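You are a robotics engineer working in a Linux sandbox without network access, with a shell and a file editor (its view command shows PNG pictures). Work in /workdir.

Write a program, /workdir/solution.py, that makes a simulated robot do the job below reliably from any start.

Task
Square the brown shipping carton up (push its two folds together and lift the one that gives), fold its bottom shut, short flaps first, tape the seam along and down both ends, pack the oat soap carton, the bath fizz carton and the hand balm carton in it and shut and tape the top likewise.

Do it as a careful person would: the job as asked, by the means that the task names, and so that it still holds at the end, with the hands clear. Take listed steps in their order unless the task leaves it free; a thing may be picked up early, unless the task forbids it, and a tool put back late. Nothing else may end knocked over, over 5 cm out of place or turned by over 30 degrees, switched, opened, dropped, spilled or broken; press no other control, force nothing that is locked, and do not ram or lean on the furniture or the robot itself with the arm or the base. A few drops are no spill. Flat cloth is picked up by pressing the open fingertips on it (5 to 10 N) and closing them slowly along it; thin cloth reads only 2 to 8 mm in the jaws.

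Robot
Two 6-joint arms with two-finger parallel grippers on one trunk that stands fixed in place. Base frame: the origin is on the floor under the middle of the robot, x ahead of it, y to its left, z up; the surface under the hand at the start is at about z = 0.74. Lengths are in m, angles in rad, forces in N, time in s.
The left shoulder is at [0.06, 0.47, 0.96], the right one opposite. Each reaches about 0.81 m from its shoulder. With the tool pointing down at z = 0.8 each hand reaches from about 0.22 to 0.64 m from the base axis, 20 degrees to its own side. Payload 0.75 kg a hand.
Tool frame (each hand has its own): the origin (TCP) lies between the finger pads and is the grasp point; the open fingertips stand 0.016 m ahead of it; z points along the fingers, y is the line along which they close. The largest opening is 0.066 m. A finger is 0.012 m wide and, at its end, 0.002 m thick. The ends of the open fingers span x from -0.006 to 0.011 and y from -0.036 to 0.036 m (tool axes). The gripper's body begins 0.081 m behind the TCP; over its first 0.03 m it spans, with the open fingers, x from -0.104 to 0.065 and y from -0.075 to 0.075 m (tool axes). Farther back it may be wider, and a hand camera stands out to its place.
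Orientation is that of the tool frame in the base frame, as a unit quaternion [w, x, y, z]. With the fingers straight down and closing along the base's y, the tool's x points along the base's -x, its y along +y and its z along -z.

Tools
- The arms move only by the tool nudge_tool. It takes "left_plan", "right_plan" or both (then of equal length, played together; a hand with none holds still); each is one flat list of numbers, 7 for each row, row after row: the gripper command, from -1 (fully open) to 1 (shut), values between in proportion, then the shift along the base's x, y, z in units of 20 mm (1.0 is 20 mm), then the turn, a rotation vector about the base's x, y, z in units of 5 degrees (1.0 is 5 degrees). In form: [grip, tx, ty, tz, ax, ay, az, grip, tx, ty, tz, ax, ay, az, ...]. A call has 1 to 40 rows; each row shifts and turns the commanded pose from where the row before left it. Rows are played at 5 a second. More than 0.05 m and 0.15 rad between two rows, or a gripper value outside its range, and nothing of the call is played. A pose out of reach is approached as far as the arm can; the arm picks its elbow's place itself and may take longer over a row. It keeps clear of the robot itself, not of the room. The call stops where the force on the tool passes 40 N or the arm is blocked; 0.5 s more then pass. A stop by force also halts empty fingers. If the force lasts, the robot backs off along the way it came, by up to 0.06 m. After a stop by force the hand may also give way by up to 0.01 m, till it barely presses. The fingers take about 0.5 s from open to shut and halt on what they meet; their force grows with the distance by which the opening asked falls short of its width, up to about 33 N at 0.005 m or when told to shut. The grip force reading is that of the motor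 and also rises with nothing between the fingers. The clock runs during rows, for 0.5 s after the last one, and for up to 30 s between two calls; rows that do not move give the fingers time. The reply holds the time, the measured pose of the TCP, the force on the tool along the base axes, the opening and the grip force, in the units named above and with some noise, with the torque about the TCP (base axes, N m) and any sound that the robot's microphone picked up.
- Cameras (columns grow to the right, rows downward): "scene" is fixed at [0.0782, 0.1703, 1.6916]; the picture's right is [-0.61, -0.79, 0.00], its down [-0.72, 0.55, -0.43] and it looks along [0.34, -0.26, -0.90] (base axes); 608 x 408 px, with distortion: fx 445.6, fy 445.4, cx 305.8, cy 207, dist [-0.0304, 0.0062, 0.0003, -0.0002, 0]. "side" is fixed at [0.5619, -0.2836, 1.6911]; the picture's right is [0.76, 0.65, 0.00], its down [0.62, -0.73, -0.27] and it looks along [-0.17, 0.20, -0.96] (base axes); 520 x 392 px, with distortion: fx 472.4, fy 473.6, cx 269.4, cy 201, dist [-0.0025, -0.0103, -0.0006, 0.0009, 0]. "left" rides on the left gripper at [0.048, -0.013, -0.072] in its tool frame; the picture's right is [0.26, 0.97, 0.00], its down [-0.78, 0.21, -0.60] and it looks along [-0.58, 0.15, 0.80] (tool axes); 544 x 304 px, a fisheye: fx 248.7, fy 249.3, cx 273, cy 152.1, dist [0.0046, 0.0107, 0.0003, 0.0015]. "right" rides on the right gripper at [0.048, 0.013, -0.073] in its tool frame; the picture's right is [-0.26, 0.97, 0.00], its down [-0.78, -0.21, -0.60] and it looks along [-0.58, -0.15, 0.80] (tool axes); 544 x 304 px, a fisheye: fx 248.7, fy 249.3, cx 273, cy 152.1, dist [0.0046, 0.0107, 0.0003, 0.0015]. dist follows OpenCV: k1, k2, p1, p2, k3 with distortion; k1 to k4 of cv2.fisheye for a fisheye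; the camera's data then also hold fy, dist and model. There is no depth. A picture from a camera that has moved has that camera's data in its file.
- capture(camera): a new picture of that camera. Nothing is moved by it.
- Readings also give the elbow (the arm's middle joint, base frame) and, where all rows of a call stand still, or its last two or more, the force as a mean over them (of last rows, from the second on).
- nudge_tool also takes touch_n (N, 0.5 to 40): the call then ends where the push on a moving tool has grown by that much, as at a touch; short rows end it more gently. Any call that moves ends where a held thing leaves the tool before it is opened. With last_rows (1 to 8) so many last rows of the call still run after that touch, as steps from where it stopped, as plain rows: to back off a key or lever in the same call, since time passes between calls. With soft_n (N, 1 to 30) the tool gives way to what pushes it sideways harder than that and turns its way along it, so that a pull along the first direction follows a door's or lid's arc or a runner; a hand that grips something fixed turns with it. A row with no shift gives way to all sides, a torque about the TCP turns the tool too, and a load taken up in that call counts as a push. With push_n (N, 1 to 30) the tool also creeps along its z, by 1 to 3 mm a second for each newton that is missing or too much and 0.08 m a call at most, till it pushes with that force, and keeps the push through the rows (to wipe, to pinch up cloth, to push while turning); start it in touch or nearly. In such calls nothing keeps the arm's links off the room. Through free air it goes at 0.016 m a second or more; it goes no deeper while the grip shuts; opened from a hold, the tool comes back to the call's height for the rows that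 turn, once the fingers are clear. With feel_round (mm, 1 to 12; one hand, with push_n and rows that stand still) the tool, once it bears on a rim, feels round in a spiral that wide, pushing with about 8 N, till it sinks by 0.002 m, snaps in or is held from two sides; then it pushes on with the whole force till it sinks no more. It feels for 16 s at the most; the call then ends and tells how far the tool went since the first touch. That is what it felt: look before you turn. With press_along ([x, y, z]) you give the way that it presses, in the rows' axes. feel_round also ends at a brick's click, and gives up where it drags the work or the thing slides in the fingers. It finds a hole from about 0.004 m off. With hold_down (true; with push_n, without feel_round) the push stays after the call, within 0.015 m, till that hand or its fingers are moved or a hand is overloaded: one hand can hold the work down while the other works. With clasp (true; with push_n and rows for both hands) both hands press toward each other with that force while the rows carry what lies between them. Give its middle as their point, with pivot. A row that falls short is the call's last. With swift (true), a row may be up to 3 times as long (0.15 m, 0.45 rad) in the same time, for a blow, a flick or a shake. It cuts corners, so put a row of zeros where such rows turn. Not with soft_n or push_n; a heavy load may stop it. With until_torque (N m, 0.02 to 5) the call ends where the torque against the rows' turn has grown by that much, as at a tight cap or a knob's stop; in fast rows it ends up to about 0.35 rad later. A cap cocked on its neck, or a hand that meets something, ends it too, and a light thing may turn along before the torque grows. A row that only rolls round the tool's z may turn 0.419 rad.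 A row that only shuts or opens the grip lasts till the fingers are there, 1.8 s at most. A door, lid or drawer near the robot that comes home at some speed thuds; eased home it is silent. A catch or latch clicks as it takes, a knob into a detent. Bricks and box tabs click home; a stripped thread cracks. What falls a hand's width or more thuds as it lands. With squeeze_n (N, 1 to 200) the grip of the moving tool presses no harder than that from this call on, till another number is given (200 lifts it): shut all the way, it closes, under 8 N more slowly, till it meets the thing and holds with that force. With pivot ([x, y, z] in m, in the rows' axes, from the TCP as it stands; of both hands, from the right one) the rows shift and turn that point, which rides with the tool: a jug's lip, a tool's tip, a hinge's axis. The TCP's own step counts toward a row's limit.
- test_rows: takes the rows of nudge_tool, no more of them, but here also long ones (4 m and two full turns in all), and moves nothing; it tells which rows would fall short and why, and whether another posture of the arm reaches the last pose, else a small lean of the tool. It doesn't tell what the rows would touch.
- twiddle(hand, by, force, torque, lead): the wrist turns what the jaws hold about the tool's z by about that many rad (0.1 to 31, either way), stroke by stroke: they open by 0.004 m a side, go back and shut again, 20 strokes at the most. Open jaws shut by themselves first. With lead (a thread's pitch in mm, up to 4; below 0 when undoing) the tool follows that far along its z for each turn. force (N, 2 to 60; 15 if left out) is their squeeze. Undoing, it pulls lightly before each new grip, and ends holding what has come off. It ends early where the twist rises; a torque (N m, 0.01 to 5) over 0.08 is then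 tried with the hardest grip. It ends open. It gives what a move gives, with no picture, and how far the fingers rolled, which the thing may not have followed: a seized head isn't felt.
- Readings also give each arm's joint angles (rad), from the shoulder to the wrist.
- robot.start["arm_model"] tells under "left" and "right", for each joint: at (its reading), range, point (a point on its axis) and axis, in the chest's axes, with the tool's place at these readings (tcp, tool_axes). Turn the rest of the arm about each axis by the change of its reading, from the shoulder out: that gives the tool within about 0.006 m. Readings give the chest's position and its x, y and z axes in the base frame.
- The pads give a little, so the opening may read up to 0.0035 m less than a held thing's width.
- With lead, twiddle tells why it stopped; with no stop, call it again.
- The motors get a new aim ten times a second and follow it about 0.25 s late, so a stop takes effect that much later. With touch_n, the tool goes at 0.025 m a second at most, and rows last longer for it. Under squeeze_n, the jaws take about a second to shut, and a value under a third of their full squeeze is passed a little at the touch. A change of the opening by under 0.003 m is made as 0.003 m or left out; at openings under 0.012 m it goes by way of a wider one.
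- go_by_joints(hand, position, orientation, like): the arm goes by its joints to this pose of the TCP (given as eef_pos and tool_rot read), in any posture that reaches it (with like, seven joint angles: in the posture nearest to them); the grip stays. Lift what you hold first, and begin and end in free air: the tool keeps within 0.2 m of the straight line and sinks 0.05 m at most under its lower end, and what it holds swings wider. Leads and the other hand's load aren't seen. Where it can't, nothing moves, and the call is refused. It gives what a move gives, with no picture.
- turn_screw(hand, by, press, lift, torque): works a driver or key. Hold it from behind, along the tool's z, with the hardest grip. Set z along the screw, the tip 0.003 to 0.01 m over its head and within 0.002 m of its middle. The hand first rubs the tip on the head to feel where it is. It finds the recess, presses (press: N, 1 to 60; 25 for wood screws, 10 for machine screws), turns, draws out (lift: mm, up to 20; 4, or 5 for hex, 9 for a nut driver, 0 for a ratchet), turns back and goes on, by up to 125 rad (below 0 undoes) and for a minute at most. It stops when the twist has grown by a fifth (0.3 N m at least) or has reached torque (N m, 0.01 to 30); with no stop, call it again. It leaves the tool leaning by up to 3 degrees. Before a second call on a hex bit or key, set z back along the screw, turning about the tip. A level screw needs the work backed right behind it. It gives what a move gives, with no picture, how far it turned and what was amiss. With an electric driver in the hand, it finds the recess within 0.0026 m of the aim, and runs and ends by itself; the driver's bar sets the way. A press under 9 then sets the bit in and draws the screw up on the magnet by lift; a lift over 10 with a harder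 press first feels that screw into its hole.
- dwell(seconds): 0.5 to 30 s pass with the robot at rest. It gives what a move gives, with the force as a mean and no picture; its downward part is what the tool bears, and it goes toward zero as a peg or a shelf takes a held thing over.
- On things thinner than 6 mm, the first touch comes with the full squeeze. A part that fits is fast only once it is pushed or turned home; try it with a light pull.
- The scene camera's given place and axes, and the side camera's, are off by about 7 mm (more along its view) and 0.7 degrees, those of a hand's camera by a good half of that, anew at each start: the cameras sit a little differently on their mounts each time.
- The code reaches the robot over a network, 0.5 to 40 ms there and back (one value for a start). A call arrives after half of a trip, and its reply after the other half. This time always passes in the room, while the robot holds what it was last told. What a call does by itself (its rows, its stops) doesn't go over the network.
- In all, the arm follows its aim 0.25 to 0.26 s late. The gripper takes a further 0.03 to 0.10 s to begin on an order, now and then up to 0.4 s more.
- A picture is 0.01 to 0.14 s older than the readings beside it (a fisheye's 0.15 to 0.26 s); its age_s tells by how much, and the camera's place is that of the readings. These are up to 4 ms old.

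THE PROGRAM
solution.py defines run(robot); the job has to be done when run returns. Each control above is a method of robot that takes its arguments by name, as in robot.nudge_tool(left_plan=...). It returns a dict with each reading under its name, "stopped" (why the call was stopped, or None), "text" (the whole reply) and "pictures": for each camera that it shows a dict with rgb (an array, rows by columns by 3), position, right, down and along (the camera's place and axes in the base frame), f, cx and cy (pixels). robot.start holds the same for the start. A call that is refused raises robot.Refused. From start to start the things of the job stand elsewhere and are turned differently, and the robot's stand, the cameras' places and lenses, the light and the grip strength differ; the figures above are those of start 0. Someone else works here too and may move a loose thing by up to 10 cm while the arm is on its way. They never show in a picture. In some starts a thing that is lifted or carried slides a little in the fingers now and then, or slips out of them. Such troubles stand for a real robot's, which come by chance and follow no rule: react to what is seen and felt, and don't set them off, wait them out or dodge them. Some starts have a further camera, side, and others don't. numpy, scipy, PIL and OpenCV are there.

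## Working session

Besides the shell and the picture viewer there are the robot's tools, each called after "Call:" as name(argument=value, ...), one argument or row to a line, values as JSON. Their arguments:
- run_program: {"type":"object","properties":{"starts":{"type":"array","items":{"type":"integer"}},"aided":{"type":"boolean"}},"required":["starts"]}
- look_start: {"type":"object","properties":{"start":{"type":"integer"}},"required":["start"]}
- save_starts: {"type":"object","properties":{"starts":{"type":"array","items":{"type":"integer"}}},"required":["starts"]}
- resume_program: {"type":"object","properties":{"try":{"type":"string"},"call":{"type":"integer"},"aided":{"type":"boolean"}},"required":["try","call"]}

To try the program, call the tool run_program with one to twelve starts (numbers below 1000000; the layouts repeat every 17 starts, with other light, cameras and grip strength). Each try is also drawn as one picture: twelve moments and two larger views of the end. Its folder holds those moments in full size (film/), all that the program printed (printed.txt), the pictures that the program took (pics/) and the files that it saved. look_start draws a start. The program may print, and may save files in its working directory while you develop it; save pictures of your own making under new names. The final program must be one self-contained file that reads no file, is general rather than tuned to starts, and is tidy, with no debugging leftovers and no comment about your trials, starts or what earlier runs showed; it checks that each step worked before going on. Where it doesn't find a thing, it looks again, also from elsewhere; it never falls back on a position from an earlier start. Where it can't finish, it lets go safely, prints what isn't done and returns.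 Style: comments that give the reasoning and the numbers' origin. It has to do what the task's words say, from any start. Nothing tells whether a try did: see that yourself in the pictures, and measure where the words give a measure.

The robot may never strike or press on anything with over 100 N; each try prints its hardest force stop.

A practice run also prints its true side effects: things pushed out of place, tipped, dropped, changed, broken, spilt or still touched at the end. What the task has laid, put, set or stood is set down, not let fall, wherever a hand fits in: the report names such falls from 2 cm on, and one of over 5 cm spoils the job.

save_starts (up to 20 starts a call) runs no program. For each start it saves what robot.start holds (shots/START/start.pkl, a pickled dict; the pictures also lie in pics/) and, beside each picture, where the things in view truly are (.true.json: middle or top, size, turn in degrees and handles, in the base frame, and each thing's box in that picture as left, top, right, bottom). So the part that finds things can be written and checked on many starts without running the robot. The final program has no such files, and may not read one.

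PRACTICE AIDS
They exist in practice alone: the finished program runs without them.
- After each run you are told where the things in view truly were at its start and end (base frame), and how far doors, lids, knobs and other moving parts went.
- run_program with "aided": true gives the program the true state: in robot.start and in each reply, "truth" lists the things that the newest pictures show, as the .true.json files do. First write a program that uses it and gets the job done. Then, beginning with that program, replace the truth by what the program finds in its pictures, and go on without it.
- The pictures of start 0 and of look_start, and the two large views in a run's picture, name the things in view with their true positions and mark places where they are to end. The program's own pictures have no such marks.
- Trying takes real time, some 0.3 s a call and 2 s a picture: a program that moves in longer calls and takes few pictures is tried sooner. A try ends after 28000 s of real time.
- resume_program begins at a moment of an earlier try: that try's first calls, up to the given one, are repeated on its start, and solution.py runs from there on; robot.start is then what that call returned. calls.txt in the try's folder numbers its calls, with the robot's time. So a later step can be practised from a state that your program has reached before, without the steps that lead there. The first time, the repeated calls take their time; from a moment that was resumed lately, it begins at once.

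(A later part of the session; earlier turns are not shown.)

```bash
cd /workdir && cat src/80_job.py src/64_flaps.py
```

```text
# ======================================================================================
# The job
# ======================================================================================

def close(cell):
    """Fold and tape the upper end; or, if its flaps stay down by themselves, inspect the tape."""
    if cell.carton.flaps.min() > 80 * DEG and tape_holds(cell):
        return cell.sealed.append(cell.carton.posture)
    bring(cell, closing_needs(cell))
    if cell.carton.flaps[:2].min() < 83 * DEG and cell.carton.flaps[2:].max() < 15 * DEG:
        tuck(cell)
    fold(cell)
    fetch_gun(cell)
    run_tape(cell)
    return_gun(cell)
    locate(cell, cell.carton.but(taped=True))


def steps_left(cell):
    """What is still to do, judged by what was last seen: pairs of a description and a step."""
    carton = cell.carton
    early = carton is None or carton.posture in ("flat", "lying")
    steps = (("finding the things", take_stock, carton is None),
             ("squaring the carton up", square, early and (not carton or carton.posture == "flat" or abs(carton.skew) > 8 * DEG)),
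             ("standing it on its top", roll, early),
             ("closing its bottom", close, "bottom up" not in cell.sealed),
             ("turning it over", roll, early or carton.posture != "upright"),
             *((f"packing the {name}", partial(pack, name=name), name not in cell.packed) for name in GOODS),
             ("closing its top", close, "upright" not in cell.sealed),
             ("putting the tape gun back", tidy_gun, cell.home is not None))
    return [(what, step) for what, step, due in steps if due]


def back_off(cell):
    """Take all force off, draw both hands back and up, and put back what they hold."""
    ways = {}
    for arm in cell.arms:
        arm.bias = np.zeros(6)
        pinching = arm.held is None and arm.gap > arm.aim.gap + 0.003
        here = Aim(arm.tip, arm.frame.R, min(WIDEST, arm.gap + 0.015) if pinching else arm.aim.gap)
        out = np.zeros(3)
        if cell.carton:
            # A hand at a wall's outside leaves it sideways first; any other goes straight up.
            point = cell.carton.frame.local(arm.frame(*arm.contact))
            out = cell.carton.frame.R @ (np.sign(point) * (np.abs(point) > (HALF_LENGTH - 0.004, HALF_WIDTH - 0.004, np.inf)))
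        ways[arm] = [here, here.shifted(0.02 * out + 0.005 * Z),
                     here.shifted(0.02 * out + np.clip(TABLE + 0.24 - arm.frame(*arm.contact)[2], 0.005, 0.2) * Z)]
    cell.move(ways, step=0.01)
    for arm in cell.arms:
        if arm.put_back:
            arm.put_back()


def possible_states(cell):
    """What the carton may look like after a step that went wrong."""
    carton, frame, skew = cell.carton, cell.carton.frame, cell.carton.skew
    if carton.posture in ("flat", "lying"):
        return [carton, Carton(frame), Carton(frame, "bottom up", skew=skew),
                *(Carton(frame, "lying", skew=angle * DEG) for angle in (5, 20, 35, 50, 65))]
    if cell.sealed and carton.posture != "upright":
        return shut_postures(frame)
    flaps = (0, 0, 0, 0), (90, 90, 0, 0), (60, 60, 0, 0), (90, 90, 25, 25)
    states = [carton, *(Carton(frame, carton.posture, DEG * vec(*angles), skew) for angles in flaps)]
    if carton.flaps[2:].min() > 70 * DEG:  # the long flaps were down, so tape may hold them
        states += [Carton(frame, carton.posture, SHUT, skew, taped) for taped in (False, True)]
    return states


def recover(cell):
    back_off(cell)
    if cell.carton:
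        locate(cell, *possible_states(cell))
    if cell.home:
        spot_gun(cell)


def attempt(what, step, cell):
    """Whether a step went through. A fit to pictures that show too little ends in a ValueError."""
    try:
        step(cell)
    except (Trouble, ValueError) as trouble:
        print(f"Trouble while {what}: {trouble}")
        return False
    return True


def run(robot):
    cell, rounds, in_order = Cell(robot), Counter(), True
    # After trouble, the next round goes to finding out how things stand.
    while steps_left(cell) and max(rounds.values(), default=0) < 14:
        what, step = steps_left(cell)[0]
        rounds[what] += 1
        in_order = attempt(what, step if in_order else recover, cell)
    for _ in range(3):
        in_order = in_order or attempt("letting go", back_off, cell)
        in_order = in_order and attempt("clearing the hands", lambda cell: cell.park(*cell.arms), cell)
        if in_order:
            break
    undone = [what for what, _ in steps_left(cell)]
    print("Not done: " + "; ".join(undone) if undone else "The carton is packed and taped shut.")
# ======================================================================================
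# Folding the flaps. Aims are given in the frame of the carton's mouth, at the hinges' height.
# Opposite flaps are pushed at the same time, so that the light carton stays where it is.
# ======================================================================================

def on_flap(hinge, out, angle, radius, off, force):
    """A point `off` a flap's outer face and a force square onto it, at an angle in degrees."""
    along = np.cos(angle * DEG) * Z - np.sin(angle * DEG) * out
    normal = np.cos(angle * DEG) * out + np.sin(angle * DEG) * Z
    return hinge + radius * along + off * normal, -force * normal


def at_short_flap(arm, angle, off=0.003, force=0.0, gap=None, radius=0.05):
    """The inner finger on the flap. The outer one passes down just outside the end wall."""
    gap = gap or np.interp(angle, (100, 130), (WIDEST, 0.054))
    out, R = arm.side * X, slanted(90 + 90 * arm.side, 22, 90 * arm.side)
    point, push = on_flap(HALF_LENGTH * out - UNDER * Z, out, angle, radius, off, force)
    return Aim(point + gap / 2 * R[:, 1] * np.sign(R[:, 1] @ out), R, gap, push)


def tucking(cell):
    return [Way(arm, [at_short_flap(arm, 0, 0.03, radius=0.11), *(at_short_flap(arm, angle, 0.015) for angle in (0, 60, 130)),
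                      at_short_flap(arm, 90, 0.06)], spins=EITHER_WAY) for arm in cell.arms]


def at_long_flap(arm, angle, off=0.006, force=0.0, radius=0.055):
    """The left hand, shut, has the far flap. The right one's open fingers keep the carton straight."""
    out = -arm.side * Y
    point, push = on_flap(HALF_WIDTH * out, out, angle, radius, off, force)
    return Aim(point, slanted(90, 28, 180), WIDEST, push) if arm.side > 0 else Aim(point, slanted(-55, 35), 0, push)


# The left hand astride the seam, holding both flaps for the tape to begin; then waiting
# aside; then pinning the carton beside the tape.
ASTRIDE = Aim(vec(-0.04, 0, CARD / 2), slanted(-35, 35), WIDEST)
ASIDE = Aim(vec(-0.01, 0.12, 0.06), slanted(-70, 48), 0.05)
PINNING = ASIDE.but(tip=vec(0.005, 0.051, CARD / 2))


def folding(cell):
    after = {cell.left: [ASTRIDE, ASTRIDE.shifted(0.04 * Z), ASIDE, PINNING], cell.right: []}
    return [Way(arm, [at_long_flap(arm, 0, 0.035, radius=0.1), *(at_long_flap(arm, angle, 0.015) for angle in (0, 45, 90)),
                      *after[arm]]) for arm in cell.arms]


def at_the_mouth(cell, ways):
    """The same ways in the carton's own frame."""
    return [replace(way, aims=[aim.shifted(cell.carton.rim * Z) for aim in way.aims]) for way in ways]


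def closing_needs(cell):
    return Needs(at_the_mouth(cell, [taping(cell), *folding(cell), *tucking(cell)]),
                 cell.carton.frame.local(cell.carton.outline()), on_table(0.36, -0.13, -32 * DEG))


def stand_at_the_mouth(cell, ways):
    stance = stand_by(cell, *at_the_mouth(cell, ways))
    stance.site = cell.carton.mouth
    return stance


def tuck(cell):
    """Fold the short flaps in so far that they spring back to level, where they let the long ones pass.

    They come back by 60 to 70 degrees. So from 130 degrees on, each hand pinches its flap against
    the end wall: first to a gap that means 160 degrees, and if that proves too little, closer.
    """
    for closest in 0.022, 0.016, 0.011:
        stance = stand_at_the_mouth(cell, tucking(cell))
        stance.move({arm: at_short_flap(arm, 0, 0.016) for arm in cell.arms}, rest=2)
        cell.trim(*cell.arms)
        for angles in (0, 10, 20, 30, 45), (60, 75, 90), (100, 110, 120, 130):
            stance.move({arm: [at_short_flap(arm, angle, force=min(4, angle / 5)) for angle in angles] for arm in cell.arms},
                        step=0.005, rest=2)
            cell.trim(*cell.arms, tries=1, within=0.004)
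        for angle, gap in zip((140, 148, 155, 160), np.geomspace(0.046, closest, 4)):
            stance.move({arm: at_short_flap(arm, angle, gap=gap) for arm in cell.arms}, step=0.004, rest=3, squeeze_n=12)
        stance.move({arm: at_short_flap(arm, 130) for arm in cell.arms}, step=0.006, rest=2)
        stance.move({way.arm: [at_short_flap(way.arm, 90, 0.02), way.aims[-1], way.aims[0]] for way in tucking(cell)}, step=0.01)
        locate(cell, cell.carton.but(flaps=TUCKED))
        if cell.carton.flaps[:2].min() > 83 * DEG:
            return
    raise Trouble("the short flaps do not stay down")


def fold(cell):
    """Fold the long flaps down. They spring back, so the left hand stays on them."""
    left, right = cell.arms
    stance = stand_at_the_mouth(cell, folding(cell))
    stance.move({arm: at_long_flap(arm, 0, 0.014) for arm in cell.arms}, rest=2)
    cell.trim(left, right)
    for angles in (0, 8, 16), (23, 30), (40, 50), (60, 70), (80, 90):
        stance.move({arm: [at_long_flap(arm, angle, force=np.clip((angle - rest) / 3, 0, 6)) for angle in angles]
                     for arm, rest in zip((right, left), cell.carton.flaps[2:] / DEG)}, step=0.005, rest=2)
        cell.trim(left, right, tries=1, within=0.003)
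    for arm in cell.arms:
        arm.bias = np.zeros(6)
    # The right hand shuts to make room, and pins the carton while the left one slides astride.
    stance.move({right: at_long_flap(right, 90, CARD / 2, 4, 0.047).but(gap=0), left: at_long_flap(left, 90, force=5)}, step=0.004, rest=2)
    stance.move({right: at_long_flap(right, 90, CARD / 2, 12, 0.047).but(gap=0)})
    lightly = ASTRIDE.but(push=-4 * Z).shifted(0.004 * Z)
    stance.move({left: [lightly.but(gap=0).shifted(vec(0.01, 0.02, 0)), lightly.but(gap=0.04), lightly]}, step=0.004, turn=3 * DEG, rest=2)
    cell.trim(left, within=0.006, only=stance.site.R @ Y)
    left.bias = np.zeros(6)
    stance.move({left: ASTRIDE.but(push=-14 * Z)}, rest=2)
    cell.bear(left, Z)
    stance.move({right: [at_long_flap(right, 90, 0.02, 0, 0.04).but(gap=0),
                         at_long_flap(right, 90, 0.1, radius=-0.02).shifted(0.06 * X)]}, step=0.012)
    cell.note_carton(cell.carton.but(flaps=SHUT))
    locate(cell, cell.carton)
    if cell.carton.flaps[2:].min() < 80 * DEG:
        raise Trouble("a long flap is not down")
```

```bash
cd /workdir && cat src/55_cell.py src/50_things.py
```

```text
# ======================================================================================
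# Knowing where the things are, and choosing where to work
# ======================================================================================

@dataclass(frozen=True)
class Way:
    """The aims that a hand will pass, in the frame of its work. It may take any style among
    the `swivels` and `spins` (see `Aim.within`), and come close to the things it `touches`."""

    arm: Arm
    aims: list
    swivels: tuple = (0,)
    spins: tuple = (0,)
    touches: tuple = ("carton",)
    held: np.ndarray = None  # what it will then carry, as in `Arm`
    load: tuple = NO_LOAD


@dataclass(frozen=True)
class Needs:
    """What a step needs of the carton's site: ways for the hands, and room for `swept` points.
    The search for a site begins at the `usual` one, which follows from the arms' reach."""

    ways: list
    swept: np.ndarray
    usual: Frame = None


class Cell(Rig):
    """The rig, together with what it knows of the things."""

    def __init__(self, robot):
        super().__init__(robot)
        self.carton = self.gun = None
        self.home = None     # where the gun belongs, from when it is picked up until it is back
        self.hanging = None  # how the gun sits in the right hand (see `gun_grip`)
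        self.sealed, self.packed = [], []  # the postures in which tape was seen to hold; the goods inside

    def note_carton(self, carton):
        self.carton, self.things["carton"] = carton, carton.blocks()

    def note_gun(self, frame):
        self.gun, self.things["tape gun"] = frame, gun_blocks(frame)

    def judge(self, way, site, enough=1.0, floor=-np.inf):
        """The best style for a way at a site: its ease, the style, and the wrist's bend.

        An ease of 1 means 10 degrees short of every joint's end, 15 mm clear of all things, and
        0.8 N m to spare. The search ends at `enough`, and spends no time on what is under `floor`.
        """
        arm, blocks, best = way.arm, self.blocks(*way.touches), (floor, None, None)
        for style in itertools.product(way.swivels, way.spins):
            aims = [aim.within(site, *style) for aim in way.aims]
            room, bend = arm.best_bend(aims)
            ease = room / (10 * DEG)
            for aim in aims:
                if ease > best[0]:
                    q = arm.solve(aim.tip, aim.R, bend)
                    ease = min(ease, clearance(arm.shape(q, aim.gap, way.held, bare=0.03), blocks) / 0.015,
                               arm.reserve(q, way.load) / 0.8 if way.load[1] else ease)
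            if ease > best[0]:
                best = ease, style, bend
            if ease >= enough:
                break
        return best

    def ease(self, needs, site, floor=-np.inf):
        """The least ease among the ways and the swept room of `needs`, up to 1."""
        least = min(1, clearance(site.world(needs.swept), self.blocks("table", "carton")) / 0.015)
        for way in needs.ways:
            if least > floor:
                least = min(least, self.judge(way, site, least, floor)[0])
        return least

    def look(self, arm, target, distance=0.34, unlike=(), side=Z, cone=1.2):
        """A picture of `target` from a free place near the hand, but away from earlier views.

        The place lies toward `side`, give or take `cone` as much sideways. A hand that holds
        something down stays where it is.
        """
        if arm.busy:
            return [View(self, arm)]

        def cost(aim):
            eye = Frame(aim.tip, aim.R)(*MOUNT[arm.name].p)
            novelty = min([0.15] + [length(eye - view.eye.p) for view in unlike])
            return np.abs(arm.solve(aim.tip, aim.R) - arm.q) @ SWING - 8 * novelty

        neighbour = self.other(arm).cloud()
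        gap = WIDEST if arm.held is None else arm.aim.gap
        aims = [looking(arm, target + distance * unit(side + cone * self.random.uniform(-1, 1, 3) * (1, 1, 0)), target,
                        self.random.uniform(-100, 100)).but(gap=gap) for _ in range(400)]
        for aim in sorted(aims, key=cost):
            q = arm.solve(aim.tip, aim.R)
            if arm.comfortable(q):
                points, sight = arm.shape(q, gap, arm.held), np.linspace(aim.tip, target, 8)
                if clearance(points, self.blocks()) > 0.04 and neighbour.query([*points, *sight])[0].min() > 0.05:
                    route = self.route(arm, aim, 1, attempts=40)
                    if route:
                        self.follow(arm, route, gap)
                        return [View(self, arm)]
        return []


def identify(cell, views, points):
    """Find every thing in the calibrated views, and level the calibration on their heights."""
    carton, found, height = find_carton(views, Carton(on_table(0.4, -0.15, -90 * DEG)), 0.22, 66 * DEG)
    goods = {name: find_good(views, name, vec(0.45, 0.1), 0.4, TABLE + BOARD[2]) for name in GOODS}
    gun = find_gun(views, vec(0.45, -0.5), 0.4)
    missing = [name for name, thing in {"flat carton": found > 0.55, "tape gun": gun, **goods}.items() if not thing]
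    if missing:
        raise Trouble("cannot find the " + " and the ".join(missing))
    level = np.mean([height, gun.p[2] - TABLE - GUN_HEIGHT]
                    + [good.frame.p[2] - good.half[2] - TABLE - BOARD[2] for good in goods.values()])
    for arm in cell.arms:
        arm.errors[14] -= level
        arm.aim = arm.aim.shifted(-level * Z)
    for view in views:
        view.place()
    cell.note_carton(carton)
    cell.note_gun(on_table(*gun.p[:2], gun.yaw, GUN_HEIGHT))
    cell.things.update({name: [good] for name, good in goods.items()})
    cell.things["board"] = [find_board(views, goods.values())]
    cell.things["leaflet"] = [find_leaflet(points - level * Z, cell.random)]


def take_stock(cell):
    """Calibrate the arms and find the things; what is missed is looked for from other places."""
    # Until they are found: room for low things anywhere, and for tall ones at the back.
    cell.things["unknown"] = [Block((0.15, -0.8, 0.7), (1, 0.6, 0.86)), Block((0.55, -0.6, 0.7), (1, 0.2, 1.01))]
    cell.park(*cell.arms)
    views = survey(cell, scatter=0.03 if cell.left.errors.any() else 0.0)
    identify(cell, views, calibrate(cell, views))
    del cell.things["unknown"]


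def bottom_confirmed(cell, carton, views):
    """Whether tape shows where this carton would have its bottom. If need be, views of its ends are added."""
    for arm in cell.arms:
        if tape_seen(views, carton.bottom).sum() < 3:
            views += cell.look(arm, carton.bottom(arm.side * END, 0, -0.02), 0.28, views, carton.frame.R @ vec(arm.side, 0, 1), 0.5)
    return tape_seen(views, carton.bottom).sum() >= 3


def locate(cell, *expected):
    """Find the carton, in one of the expected states, with both hands' cameras from ever more places."""
    # Once the bottom is shut, the outlines do not tell it from the top; its tape does.
    views, by_tape = [], cell.sealed and len({state.posture for state in expected}) > 1
    for reach in 0.06, 0.12, 0.2:
        for arm in cell.arms:
            views += cell.look(arm, expected[0].outline().mean(0), unlike=views)
        if len(views) > 2 or len(expected) == 1:
            for carton, found, _ in sorted((find_carton(views, state, reach) for state in expected), key=lambda result: -result[1]):
                if found > 0.55 and (not by_tape or bottom_confirmed(cell, carton, views)):
                    return cell.note_carton(carton)
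    raise Trouble("cannot find the carton")


def apart(first, second):
    """About how far a carton's ends move between two frames."""
    return length(first.p - second.p) + HALF_LENGTH * abs(wrapped(first.yaw - second.yaw))


def between(first, second, part):
    return on_table(*(first.p + part * (second.p - first.p))[:2], first.yaw + part * wrapped(second.yaw - first.yaw))


class Stance:
    """Hands that have gone to the first aims of their ways, and now work in the site's frame."""

    def __init__(self, cell, site, *ways):
        self.cell, self.site, self.styles, self.swept, goals = cell, site, {}, [], {}
        for way in ways:
            ease, style, bend = cell.judge(way, site, enough=1.2)
            if ease <= 0:
                raise Trouble("the hands have no room there")
            aims = [aim.within(site, *style) for aim in way.aims]
            self.styles[way.arm], goals[way.arm] = style, (aims[0], bend)
            self.swept += [way.arm.shape(way.arm.solve(aim.tip, aim.R, bend), aim.gap, way.held) for aim in aims]
        cell.travel({**self.hindrances(), **goals})

    def hindrances(self):
        """Where to send a free hand that has no part in the work but is in its way."""
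        return {arm: parked(arm) for arm in self.cell.arms if arm not in self.styles and not arm.busy
                and arm.cloud().query(np.vstack(self.swept), distance_upper_bound=0.06)[0].min() < 0.05}

    def move(self, ways, **options):
        return self.cell.move({arm: [aim.within(self.site, *self.styles[arm]) for aim in listed(way)]
                               for arm, way in ways.items()}, **options)

    def tip(self, arm):
        return self.site.local(arm.tip)


def stand_by(cell, *ways):
    """Take a stance at the carton and look once more: someone may have moved it meanwhile.

    From so near, the views can confirm its place, but are too narrow to find a new one.
    """
    stance = Stance(cell, cell.carton.frame, *ways)
    views = [View(cell, arm) for arm in stance.styles if arm.held is None]
    views = views or cell.look(cell.left, cell.carton.outline().mean(0), 0.38)
    cell.travel(stance.hindrances())
    carton, found, *_ = fit_carton(views, cell.carton, 0.003)
    if found > 0.42 and apart(stance.site, carton.frame) < 0.007:
        if len(views) > 1:
            cell.note_carton(carton)
            stance.site = carton.frame
        return stance
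    locate(cell, cell.carton)
    if apart(stance.site, cell.carton.frame) > 0.015:
        raise Trouble("the carton was not where it had been seen")
    return Stance(cell, cell.carton.frame, *ways)


def still_there(view, frame, shape, name):
    """A thing's frame, refined by a last view from near by; trouble if it has been moved."""
    def frame_at(*numbers):
        return frame @ Frame(vec(*numbers[:3]), Rz(numbers[3]))

    numbers, found, _ = fit(lambda *n: frame_at(*n).world(shape), np.zeros(4), (0.003, 0.003, 0.001, DEG), tones([view]), (12, 8, 5, 3))
    if found < 0.4 or length(numbers[:3]) > 0.007:
        raise Trouble(f"the {name} was not where it had been seen")
    return frame_at(*numbers)
# ======================================================================================
# The things on the table. Their sizes were measured in calibrated pictures.
# ======================================================================================

# The carton's frame lies on the table under its middle: u (x) runs along its length, away
# from the left arm, and v (y) across it. Sizes are between the middles of the walls.
HALF_LENGTH, HALF_WIDTH, DEPTH, FLAP, CARD = 0.112, 0.077, 0.101, 0.076, 0.0035
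UNDER = 0.004        # the short flaps hinge this much lower, to go under the long ones
RIGHT_FOLD = 0.26    # u of the flat carton's far fold; its near one is at -END
END = HALF_LENGTH + CARD / 2  # u of an end wall's outer face
# Flap angles from upright, inward: the short ones at -u and +u, the long ones at -v and +v.
OPEN, TUCKED, SHUT = DEG * vec(0, 0, 0, 0), DEG * vec(90, 90, 0, 0), DEG * vec(90, 90, 90, 90)
FALLEN = "bottom near", "bottom far"  # on its side, with its taped bottom toward -v or +v


def flat_shape():
    """The border of the upper layer: a short and a long wall, with slots between their flaps."""
    half = 0.001 * vec((-113, 0, 6), (-113, 50, 6), (-109, 50, 6), (-109, 123.5, 6), (38, 123.5, 11),
                       (38, 51, 11), (42, 51, 12), (42, 126.5, 12), (256, 126.5, 12), (256, 50, 12),
                       (260, 50, 12), (260, 0, 12))
    return np.array([line(a, b) for border in (half, half * (1, -1, 1)) for a, b in zip(border, border[1:])])


def tube_shape(upper, lower):
    """The squared carton about its middle, with the flaps at both ends folded as given.
    A crease that was never folded does not show, so there the flap is part of its wall."""
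    plates = []
    for side in -1, 1:
        for long, out, along, half in ((0, side * X, Y, HALF_LENGTH), (1, side * Y, X, HALF_WIDTH)):
            width, rise = HALF_LENGTH + HALF_WIDTH - half, DEPTH / 2 - UNDER * (1 - long)
            corner, ends = half * out - width * along, []
            for up, angles in (Z, upper), (-Z, lower):
                angle = angles[2 * long + (side > 0)]
                ends.append((rise if angle else rise + FLAP) * up)
                if angle:
                    plates.append(plate(corner + rise * up + 0.002 * along, (2 * width - 0.004) * along,
                                        FLAP * (np.cos(angle) * up - np.sin(angle) * out)))
            plates.append(plate(corner + ends[1], 2 * width * along, ends[0] - ends[1]))
    return np.array(plates)


@dataclass(frozen=True)
class Carton:
    """Where the carton is and how far the work on it has got."""

    frame: Frame
    posture: str = "flat"  # then "lying" (squared), "bottom up" and "upright"; or one of FALLEN
    flaps: np.ndarray = field(default_factory=OPEN.copy)  # those at its upper end
    skew: float = 0.0      # how far its end walls, going up or toward +v, lean toward +u
    taped: bool = False    # at its upper end, so that no flap shows

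    def but(self, **changes):
        return replace(self, **changes)

    @property
    def lies(self):
        return self.posture in ("lying", *FALLEN)

    @property
    def rim(self):
        """Height of the upper long flaps' hinges; bottom up, it stands on its top flaps."""
        return DEPTH + (FLAP if self.posture == "bottom up" else CARD)

    @property
    def mouth(self):
        return self.frame @ Frame(self.rim * Z, np.eye(3))

    @property
    def bottom(self):
        """The frame of its bottom, once that is shut; z points outward."""
        v, z, turn = {"bottom up": (0, self.rim, 0), "upright": (0, CARD, 180), "bottom near": (-DEPTH / 2, HALF_WIDTH, 90),
                      "bottom far": (DEPTH / 2, HALF_WIDTH, -90)}[self.posture]
        return self.frame @ Frame(vec(0, v, z), Rx(turn * DEG))

    def shape(self):
        if self.posture == "flat":
            return flat_shape()
        leaning = np.array([X, Rz(-self.skew) @ Y, Z])
        if self.taped:
            size = vec(2 * END, 2 * HALF_WIDTH + CARD, self.rim + CARD / 2)
            return cuboid(size, size * Z / 2) @ leaning
        shape = tube_shape(SHUT if self.posture == "bottom near" else self.flaps,
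                           SHUT if self.posture in ("bottom far", "upright") else OPEN)
        if self.lies:
            return (shape + HALF_WIDTH * Y) @ leaning @ Rx(90 * DEG).T + CARD / 2 * Z
        return shape @ leaning + (self.rim - DEPTH / 2) * Z

    def outline(self):
        """Points along all its edges."""
        shape = self.frame.world(self.shape())
        return points_on(shape, *stations(shape, 0.02))[0]

    def blocks(self):
        corners = self.shape().reshape(-1, 3)
        return [Block(corners.min(0) - CARD / 2, corners.max(0) + CARD / 2, self.frame)]


def fit_carton(views, guess, spread):
    """The carton as the views show it, the share of its edges found, the doubt about its place,
    and its height error. `spread` is how far off the guess may be."""
    def carton_at(x, y, yaw, height, skew, *flaps):
        return guess.but(frame=on_table(x, y, yaw, height), skew=skew, flaps=flaps * np.sign(guess.flaps))

    def shape_at(*numbers):
        carton = carton_at(*numbers)
        return carton.frame.world(carton.shape())

    (x, y, yaw, height, *angles), found, doubt = fit(
        shape_at, (*guess.frame.p[:2], guess.frame.yaw, 0, guess.skew, *guess.flaps),
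        (spread, spread, 5 * spread, 0.003, 10 * spread, *[6 * DEG] * 4), tones(views), (16, 12, 8, 5, 3, 2.5))
    return carton_at(x, y, yaw, 0, *angles), found, doubt[:2].max(), height


def find_carton(views, expected, reach=0.12, turn=36 * DEG):
    """The carton near where it is expected, the share of its edges found, and its height error."""
    yaws = expected.frame.yaw + np.arange(-turn, turn + DEG, 3 * DEG)
    carton, found, doubt, height = max((fit_carton(views, expected.but(frame=on_table(*place)), 0.01) for place
                                        in likely_places(expected.shape(), views, expected.frame.p, reach, yaws)),
                                       key=lambda result: result[1])
    # One face alone can fit well and still leave the place open.
    return carton, found * (doubt < 0.0015), height


def tape_seen(views, end):
    """For spots along the seam of that end of the carton, and 30 mm down both end walls: whether
    any view shows stuck tape there. It is a deeper orange than the card on either side of it."""
    def shows(view, spot, normal):
        across = end.world(spot + np.outer((-0.008, 0, 0.008, -0.05, -0.042, 0.042, 0.05), Y))
        (warmth,), (valid,) = view.read(view.warmth, view.pixels(across)[None])
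        return (unit(view.eye.p - across[1]) @ end.R @ normal > 0.15 and valid[:3].all() and valid[3:].any()
                and np.median(warmth[:3]) - np.median(warmth[3:][valid[3:]]) > 0.2)

    spots = [(vec(side * END, 0, -down), side * X) for side in (-1, 1) for down in (0.01, 0.02, 0.03)]
    spots += [(vec(u, 0, CARD / 2), Z) for u in np.linspace(-0.1, 0.1, 11)]
    return np.array([any(shows(view, *spot) for view in views) for spot in spots])


# The goods: name, colour of the pack, size. They lie on a board 8 mm thick.
GOODS = {"oat soap carton": ("yellow", vec(0.086, 0.052, 0.032)),
         "bath fizz carton": ("purple", vec(0.104, 0.048, 0.040)),
         "hand balm carton": ("teal", vec(0.128, 0.038, 0.034))}
BOARD = vec(0.18, 0.24, 0.008)


def find_good(views, name, near, reach, floor=TABLE, behind=()):
    """A pack as a block with its long side along x, or None. It may have tipped on its side."""
    colour, size = GOODS[name]
    images, results = painted(views, colour), []
    for patch in patches(images, near, reach, floor + 0.02)[:2]:
        middle = patch.mean(0)
        along = np.linalg.svd(patch - middle, full_matrices=False)[2][0]
        for sides, turn in itertools.product((size, size[[0, 2, 1]]), (0, 35 * DEG, -35 * DEG)):
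            def shape_at(*numbers):
                return on_table(*numbers).world(cuboid(sides))

            spread = (0.02, 0.02, 20 * DEG, 0.004)
            guess = (*middle[:2], np.arctan2(along[1], along[0]) + turn, floor - TABLE + sides[2] / 2)
            numbers, outline, _ = fit(shape_at, guess, spread, images, (20, 12, 8, 5, 3), behind)
            numbers, edges, _ = fit(shape_at, numbers, spread, tones(views), (3, 2.5), behind)
            if outline > 0.3 and edges > 0.5:
                results.append((outline + edges, Block(-sides / 2, sides / 2, on_table(*numbers))))
            if outline + edges > 1.3:
                break
    return max(results, key=lambda result: result[0])[1] if results else None


def find_board(views, goods):
    """The board under the goods, which lie in a row across it."""
    middle = np.mean([good.frame.p for good in goods], 0)
    shape = plate(BOARD * (-0.5, -0.5, 1), BOARD * X, BOARD * Y)[None]
    cover = np.vstack([good.frame.world(cuboid(2 * good.half)) for good in goods])
    fits = [fit(lambda *numbers: on_table(*numbers).world(shape), place, (0.01, 0.01, 3 * DEG), tones(views),
                (8, 5, 3), cover) for place in likely_places(shape, views, middle, 0.06, np.arange(0, 180, 4) * DEG, 2)]
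    return Block(BOARD * (-0.5, -0.5, 0), BOARD * (0.5, 0.5, 1), on_table(*max(fits, key=lambda r: r[1])[0]))


# The tape gun's frame: origin in the middle of its roller, x toward its nose, y toward the
# roll, z along the roller. It lies on its side, with z up.
ROLLER, ROLL = 0.012, vec(-0.1048, 0.0593, 0)
HANDLE, HANDLE_SIZE = vec(-0.2283, 0.0308, 0), vec(0.127, 0.019, 0.0275)
GUN_HEIGHT, GUN_WEIGHT, GUN_MIDDLE = 0.028, 4.5, vec(-0.115, 0.045, 0)
GUN_SHAPE = np.vstack([ring(0.054, ROLL + 0.026 * Z), ring(0.0365, ROLL + 0.0275 * Z), cuboid(HANDLE_SIZE, HANDLE)])


def gun_blocks(frame):
    return [Block(ROLL - (0.052, 0.052, 0.028), ROLL + (0.052, 0.052, 0.029), frame),
            Block(vec(-0.175, -0.002, -0.028), vec(-0.05, 0.06, -0.022), frame),  # side plate
            Block(vec(-0.05, -0.012, -0.028), vec(0.012, 0.03, 0.027), frame),    # tape, roller and blade
            Block(HANDLE - HANDLE_SIZE / 2, HANDLE + HANDLE_SIZE / 2, frame)]


def find_gun(views, near, reach):
    """The frame of the gun as it lies, or None. The red handle and hub give the first guess."""
    results = []
    for patch in patches(painted(views, "red"), near, reach, TABLE + 0.045)[:3]:
        middle = patch.mean(0)
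        _, extent, (along, *_) = np.linalg.svd(patch - middle, full_matrices=False)
        for turn in (0, np.pi) if extent[0] > 2 * extent[1] else ():
            yaw = np.arctan2(along[1], along[0]) + turn
            numbers, found, _ = fit(lambda *n: on_table(*n).world(GUN_SHAPE - HANDLE), (*middle[:2], yaw, GUN_HEIGHT),
                                    (0.015, 0.015, 6 * DEG, 0.003), tones(views), (16, 12, 8, 5, 3, 2.5))
            frame = on_table(*numbers) @ Frame(-HANDLE, np.eye(3))
            if found > 0.55 and patches(painted(views, "orange"), frame(*ROLL), 0.04, TABLE + 0.045):
                results.append((found, frame))
    return max(results, key=lambda result: result[0])[1] if results else None


def find_leaflet(points, random):
    """The instruction sheet that leans behind the work: the steep plane with the most features."""
    points = points[(np.abs(points - (0.75, -0.2, TABLE + 0.15)) < (0.3, 0.45, 0.13)).all(1)]
    trios = points[random.integers(len(points), size=(400, 3))]
    normals = unit(np.cross(trios[:, 1] - trios[:, 0], trios[:, 2] - trios[:, 0]) + 1e-12)
    near = np.abs(normals @ points.T - (normals * trios[:, 0]).sum(1)[:, None]) < 0.004
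    face = points[near[np.argmax(near.sum(1) * (np.abs(normals[:, 2]) < 0.8))]]
    back = np.linalg.svd(face - face.mean(0), full_matrices=False)[2][2]
    frame = Frame(face.mean(0), axes_from(back * np.sign(back[0]), Z))
    low, high = np.percentile(frame.local(face), (0.5, 99.5), axis=0)
    return Block(vec(low[0] - 0.05, low[1] - 0.025, -0.002), vec(high[0] + 0.03, high[1] + 0.025, 0.1), frame)
```

```bash
cd /workdir && W=190 ./sf 083_start112 185 250; grep -n "Trouble" runs/083_start112/printed.txt | head -5
```

```text
#185 nu tuck:1751 t250 l[231 -068 952] e[1 0 1][0 0 0] F[0 0 1] w66 | r[489 -250 950] e[0 -1 -1][-1 0 -0] F[5 2 0] w66 
#186 nu tuck:1753 t254 l[266 -098 938] e[-4 -2 0][0 0 -0] F[-5 6 2] w66 | r[450 -225 937] e[1 -4 -1][0 0 -0] F[8 0 2] w65 
#187 nu tuck:1755 t255 l[267 -097 937] e[-3 -1 -1][0 0 0] F[-3 0 3] w66 | r[450 -224 938] e[1 -3 0][0 0 -0] F[2 -4 0] w65 
#188 nu tuck:1753 t258 l[280 -107 901] e[-4 -1 -2][0 0 0] F[-2 1 5] w66 | r[436 -214 906] e[1 -2 2][0 0 -0] F[3 -1 5] w66 
#189 nu tuck:1755 t259 l[280 -106 901] e[-4 0 -3][0 0 0] F[-2 1 3] w66 
#190 nu tuck:1753 t261 l[280 -101 870] e[0 2 -3][1 0 -0] F[1 -5 3] w55 | r[440 -215 877] e[1 -1 4][0 0 -0] F[-1 1 5] w54 
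#191 nu tuck:1757 t263 l[286 -099 868] e[7 3 0][0 0 0] F[2 -7 1] w47 | r[439 -210 875] e[-2 5 7][0 -1 0] F[0 0 4] w48 
#192 nu tuck:1757 t265 l[284 -098 867] e[0 0 -0][0 0 0] F[0 1 0] w36 | r[441 -213 871] e[0 0 -0][0 0 0] F[1 1 2] w36 stopped in row 4 (left hand): the held thing left the tool; 
#193 nu tuck:1757 t266 l[278 -105 872] e[0 0 -0][0 0 0] F[0 -1 -2] w27 | r[448 -215 875] e[0 0 -0][0 0 0] F[-4 -1 -1] w28 stopped in row 5 (left hand): the held thing left the tool; 
#194 nu tuck:1757 t266 l[277 -103 871] e[0 -3 8][-1 0 0] F[2 -6 -1] w27 | r[446 -214 874] e[4 3 11][1 -1 0] F[-1 0 -0] w28 
#195 nu tuck:1757 t268 l[275 -103 869] e[0 0 -0][0 0 0] F[0 -3 0] w23 | r[448 -216 873] e[0 0 -0][0 0 0] F[0 0 1] w22 stopped in row 4 (right hand): the held thing left the tool; 
#196 nu tuck:1758 t269 l[283 -106 887] e[3 -3 13][-1 0 0] F[-2 3 0] w54 | r[442 -210 880] e[3 4 7][1 -1 0] F[3 2 0] w54 
#197 nu tuck:1759 t274 l[217 -066 1.022] e[-1 -6 11][-1 0 -0] F[1 -5 1] w64 | r[505 -257 1.022] e[4 1 11][1 -2 0] F[-5 -2 -2] w66 
   find bottom up n2 (0.06,) found 0.72 at [361 -161] -32.6 off [3 -1] 2.4 truth [4 -5] -0.6 h1.2 skew 2.0 flaps [93 92 0 0] 0.2s
DID tuck
   confirm bottom up found 0.78 off [-0.8 0.6] 0.4 truth [3 -5] -0.2
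#213 nu fold:1770 t295 l[408 -082 967] e[-2 1 -5][0 0 -0] F[3 -4 0] w0 | r[312 -238 971] e[-1 -1 -1][0 0 0] F[1 0 1] w66 
#214 nu fold:1771 t296 l[408 -084 978] e[-1 -1 6][0 0 -0] F[-2 4 -1] w0 
#215 nu fold:1771 t298 l[411 -083 974] e[1 0 2][0 0 0] F[1 0 0] w0 | r[312 -237 971] e[0 1 -1][0 0 0] F[-1 -1 -1] w66 
#216 nu fold:1773 t300 l[403 -100 972] e[6 3 1][0 0 1] F[0 8 2] w0 | r[326 -215 973] e[1 2 1][0 0 0] F[-5 -4 0] w66 
#217 nu fold:1775 t301 l[402 -102 969] e[5 1 -2][0 0 1] F[7 1 4] w0 
#218 nu fold:1773 t302 l[397 -111 967] e[7 3 -1][0 0 0] F[2 10 2] w0 | r[333 -205 967] e[1 1 -1][0 0 0] F[-5 -6 2] w66 
#219 nu fold:1775 t304 l[394 -112 966] e[4 2 -2][0 0 1] F[6 5 2] w0 
#220 nu fold:1773 t305 l[384 -126 955] e[2 1 -2][0 0 0] F[2 6 4] w0 | r[340 -194 954] e[0 -1 -3][0 1 0] F[-5 -6 2] w66 
#221 nu fold:1775 t306 l[383 -128 953] e[2 0 -4][0 0 0] F[8 -1 6] w0 
#222 nu fold:1773 t308 l[379 -136 940] e[4 2 -2][0 0 0] F[2 5 6] w0 | r[346 -185 939] e[-1 -1 -2][0 1 -1] F[-4 -5 4] w66 
#223 nu fold:1775 t309 l[378 -135 940] e[2 2 -1][0 0 0] F[1 6 3] w0 
#224 nu fold:1773 t311 l[375 -140 928] e[2 2 5][0 0 0] F[1 4 14] w0 | r[348 -181 919] e[-1 -2 -4][0 1 0] F[-2 -2 7] w66 
#225 nu fold:1775 t312 l[374 -143 927] e[1 -1 4][0 -1 0] F[1 5 11] w0 | r[348 -180 920] e[-1 -1 -3][0 0 0] F[-1 -2 3] w66 
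#226 nu fold:1779 t315 l[374 -142 927] e[1 0 4][0 0 -0] F[1 -3 7] w0 | r[346 -187 919] e[1 -2 1][0 0 -0] F[2 2 4] w34 
#227 nu fold:1780 t316 r[346 -188 917] e[1 -3 -1][0 0 0] F[1 1 15] w19 
#228 nu fold:1782 t320 l[355 -126 928] e[28 13 5][0 0 3] F[2 5 7] w65 
PRINT Trouble while closing its bottom: something holds the left hand back
#229 ca peek:47 t320   C[315, -227, 866] y-31 t90 bB90 bT-2 bW92 fB90 fT5 lB91 lT0 lW88 rB91
STEP closing its bottom recover wall 382s
#230 nu back_off:2266 t323 l[358 -125 976] e[3 1 -4][1 0 0] F[0 1 -2] w66 | r[346 -190 978] e[0 -1 -2][0 0 0] F[1 0 -2] w0 
   find bottom up n4 (0.12,) found 0.36 at [354 -166] -29.6 off [-3 -9] 2.6 truth [2 -4] 0.4 h2.9 skew 2.9 flaps [81 84 0 0] 0.6s
   find bottom up n4 (0.12,) found 0.21 at [422 -121] 1.1 off [31 66] 33.3 truth [38 69] 31.1 h6.3 skew -2.8
   find bottom up n4 (0.12,) found 0.36 at [354 -166] -29.6 off [-3 -9] 2.6 truth [2 -5] 0.4 h2.9 skew 2.9 flaps [81 83 0 0] 0.5s
   find bottom up n4 (0.12,) found 0.22 at [390 -112] -30.3 off [-2 56] 1.9 truth [6 61] -0.3 h1.6 skew 3.0 flaps [62 59 0 0] 0.5s
   find bottom up n4 (0.12,) found 0.46 at [354 -166] -29.9 off [-3 -9] 2.3 truth [2 -5] 0.1 h2.9 skew 2.7 flaps [81 84 43 20] 0.5s
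   find bottom up n6 (0.2,) found 0.33 at [355 -166] -29.3 off [-2 -8] 2.9 truth [3 -4] 0.7 h1.5 skew 2.7 flaps [80 83 0 0] 1.0s
   find bottom up n6 (0.2,) found 0.19 at [403 22] -29.0 off [-61 177] 3.2 truth [-49 183] 1.0 h3.1 skew -3.7
   find bottom up n6 (0.2,) found 0.33 at [355 -166] -29.3 off [-2 -8] 2.9 truth [3 -4] 0.7 h1.6 skew 2.7 flaps [80 83 0 0] 0.8s
   find bottom up n6 (0.2,) found 0.19 at [511 -118] -0.4 off [105 116] 31.8 truth [114 116] 29.6 h5.2 skew 0.8 flaps [67 64 0 0] 0.9s
   find bottom up n6 (0.2,) found 0.41 at [355 -167] -29.9 off [-2 -9] 2.3 truth [3 -5] 0.1 h1.1 skew 2.3 flaps [81 81 26 20] 0.8s
PRINT Trouble while closing its bottom: cannot find the carton
1:[#228 t320] Trouble while closing its bottom: something holds the left hand back
2:[#250 t344] Trouble while closing its bottom: cannot find the carton
3:[#270 t368] Trouble while closing its bottom: cannot find the carton
4:[#290 t393] Trouble while closing its bottom: cannot find the carton
5:[#350 t475] Trouble while closing its bottom: cannot find the carton
```

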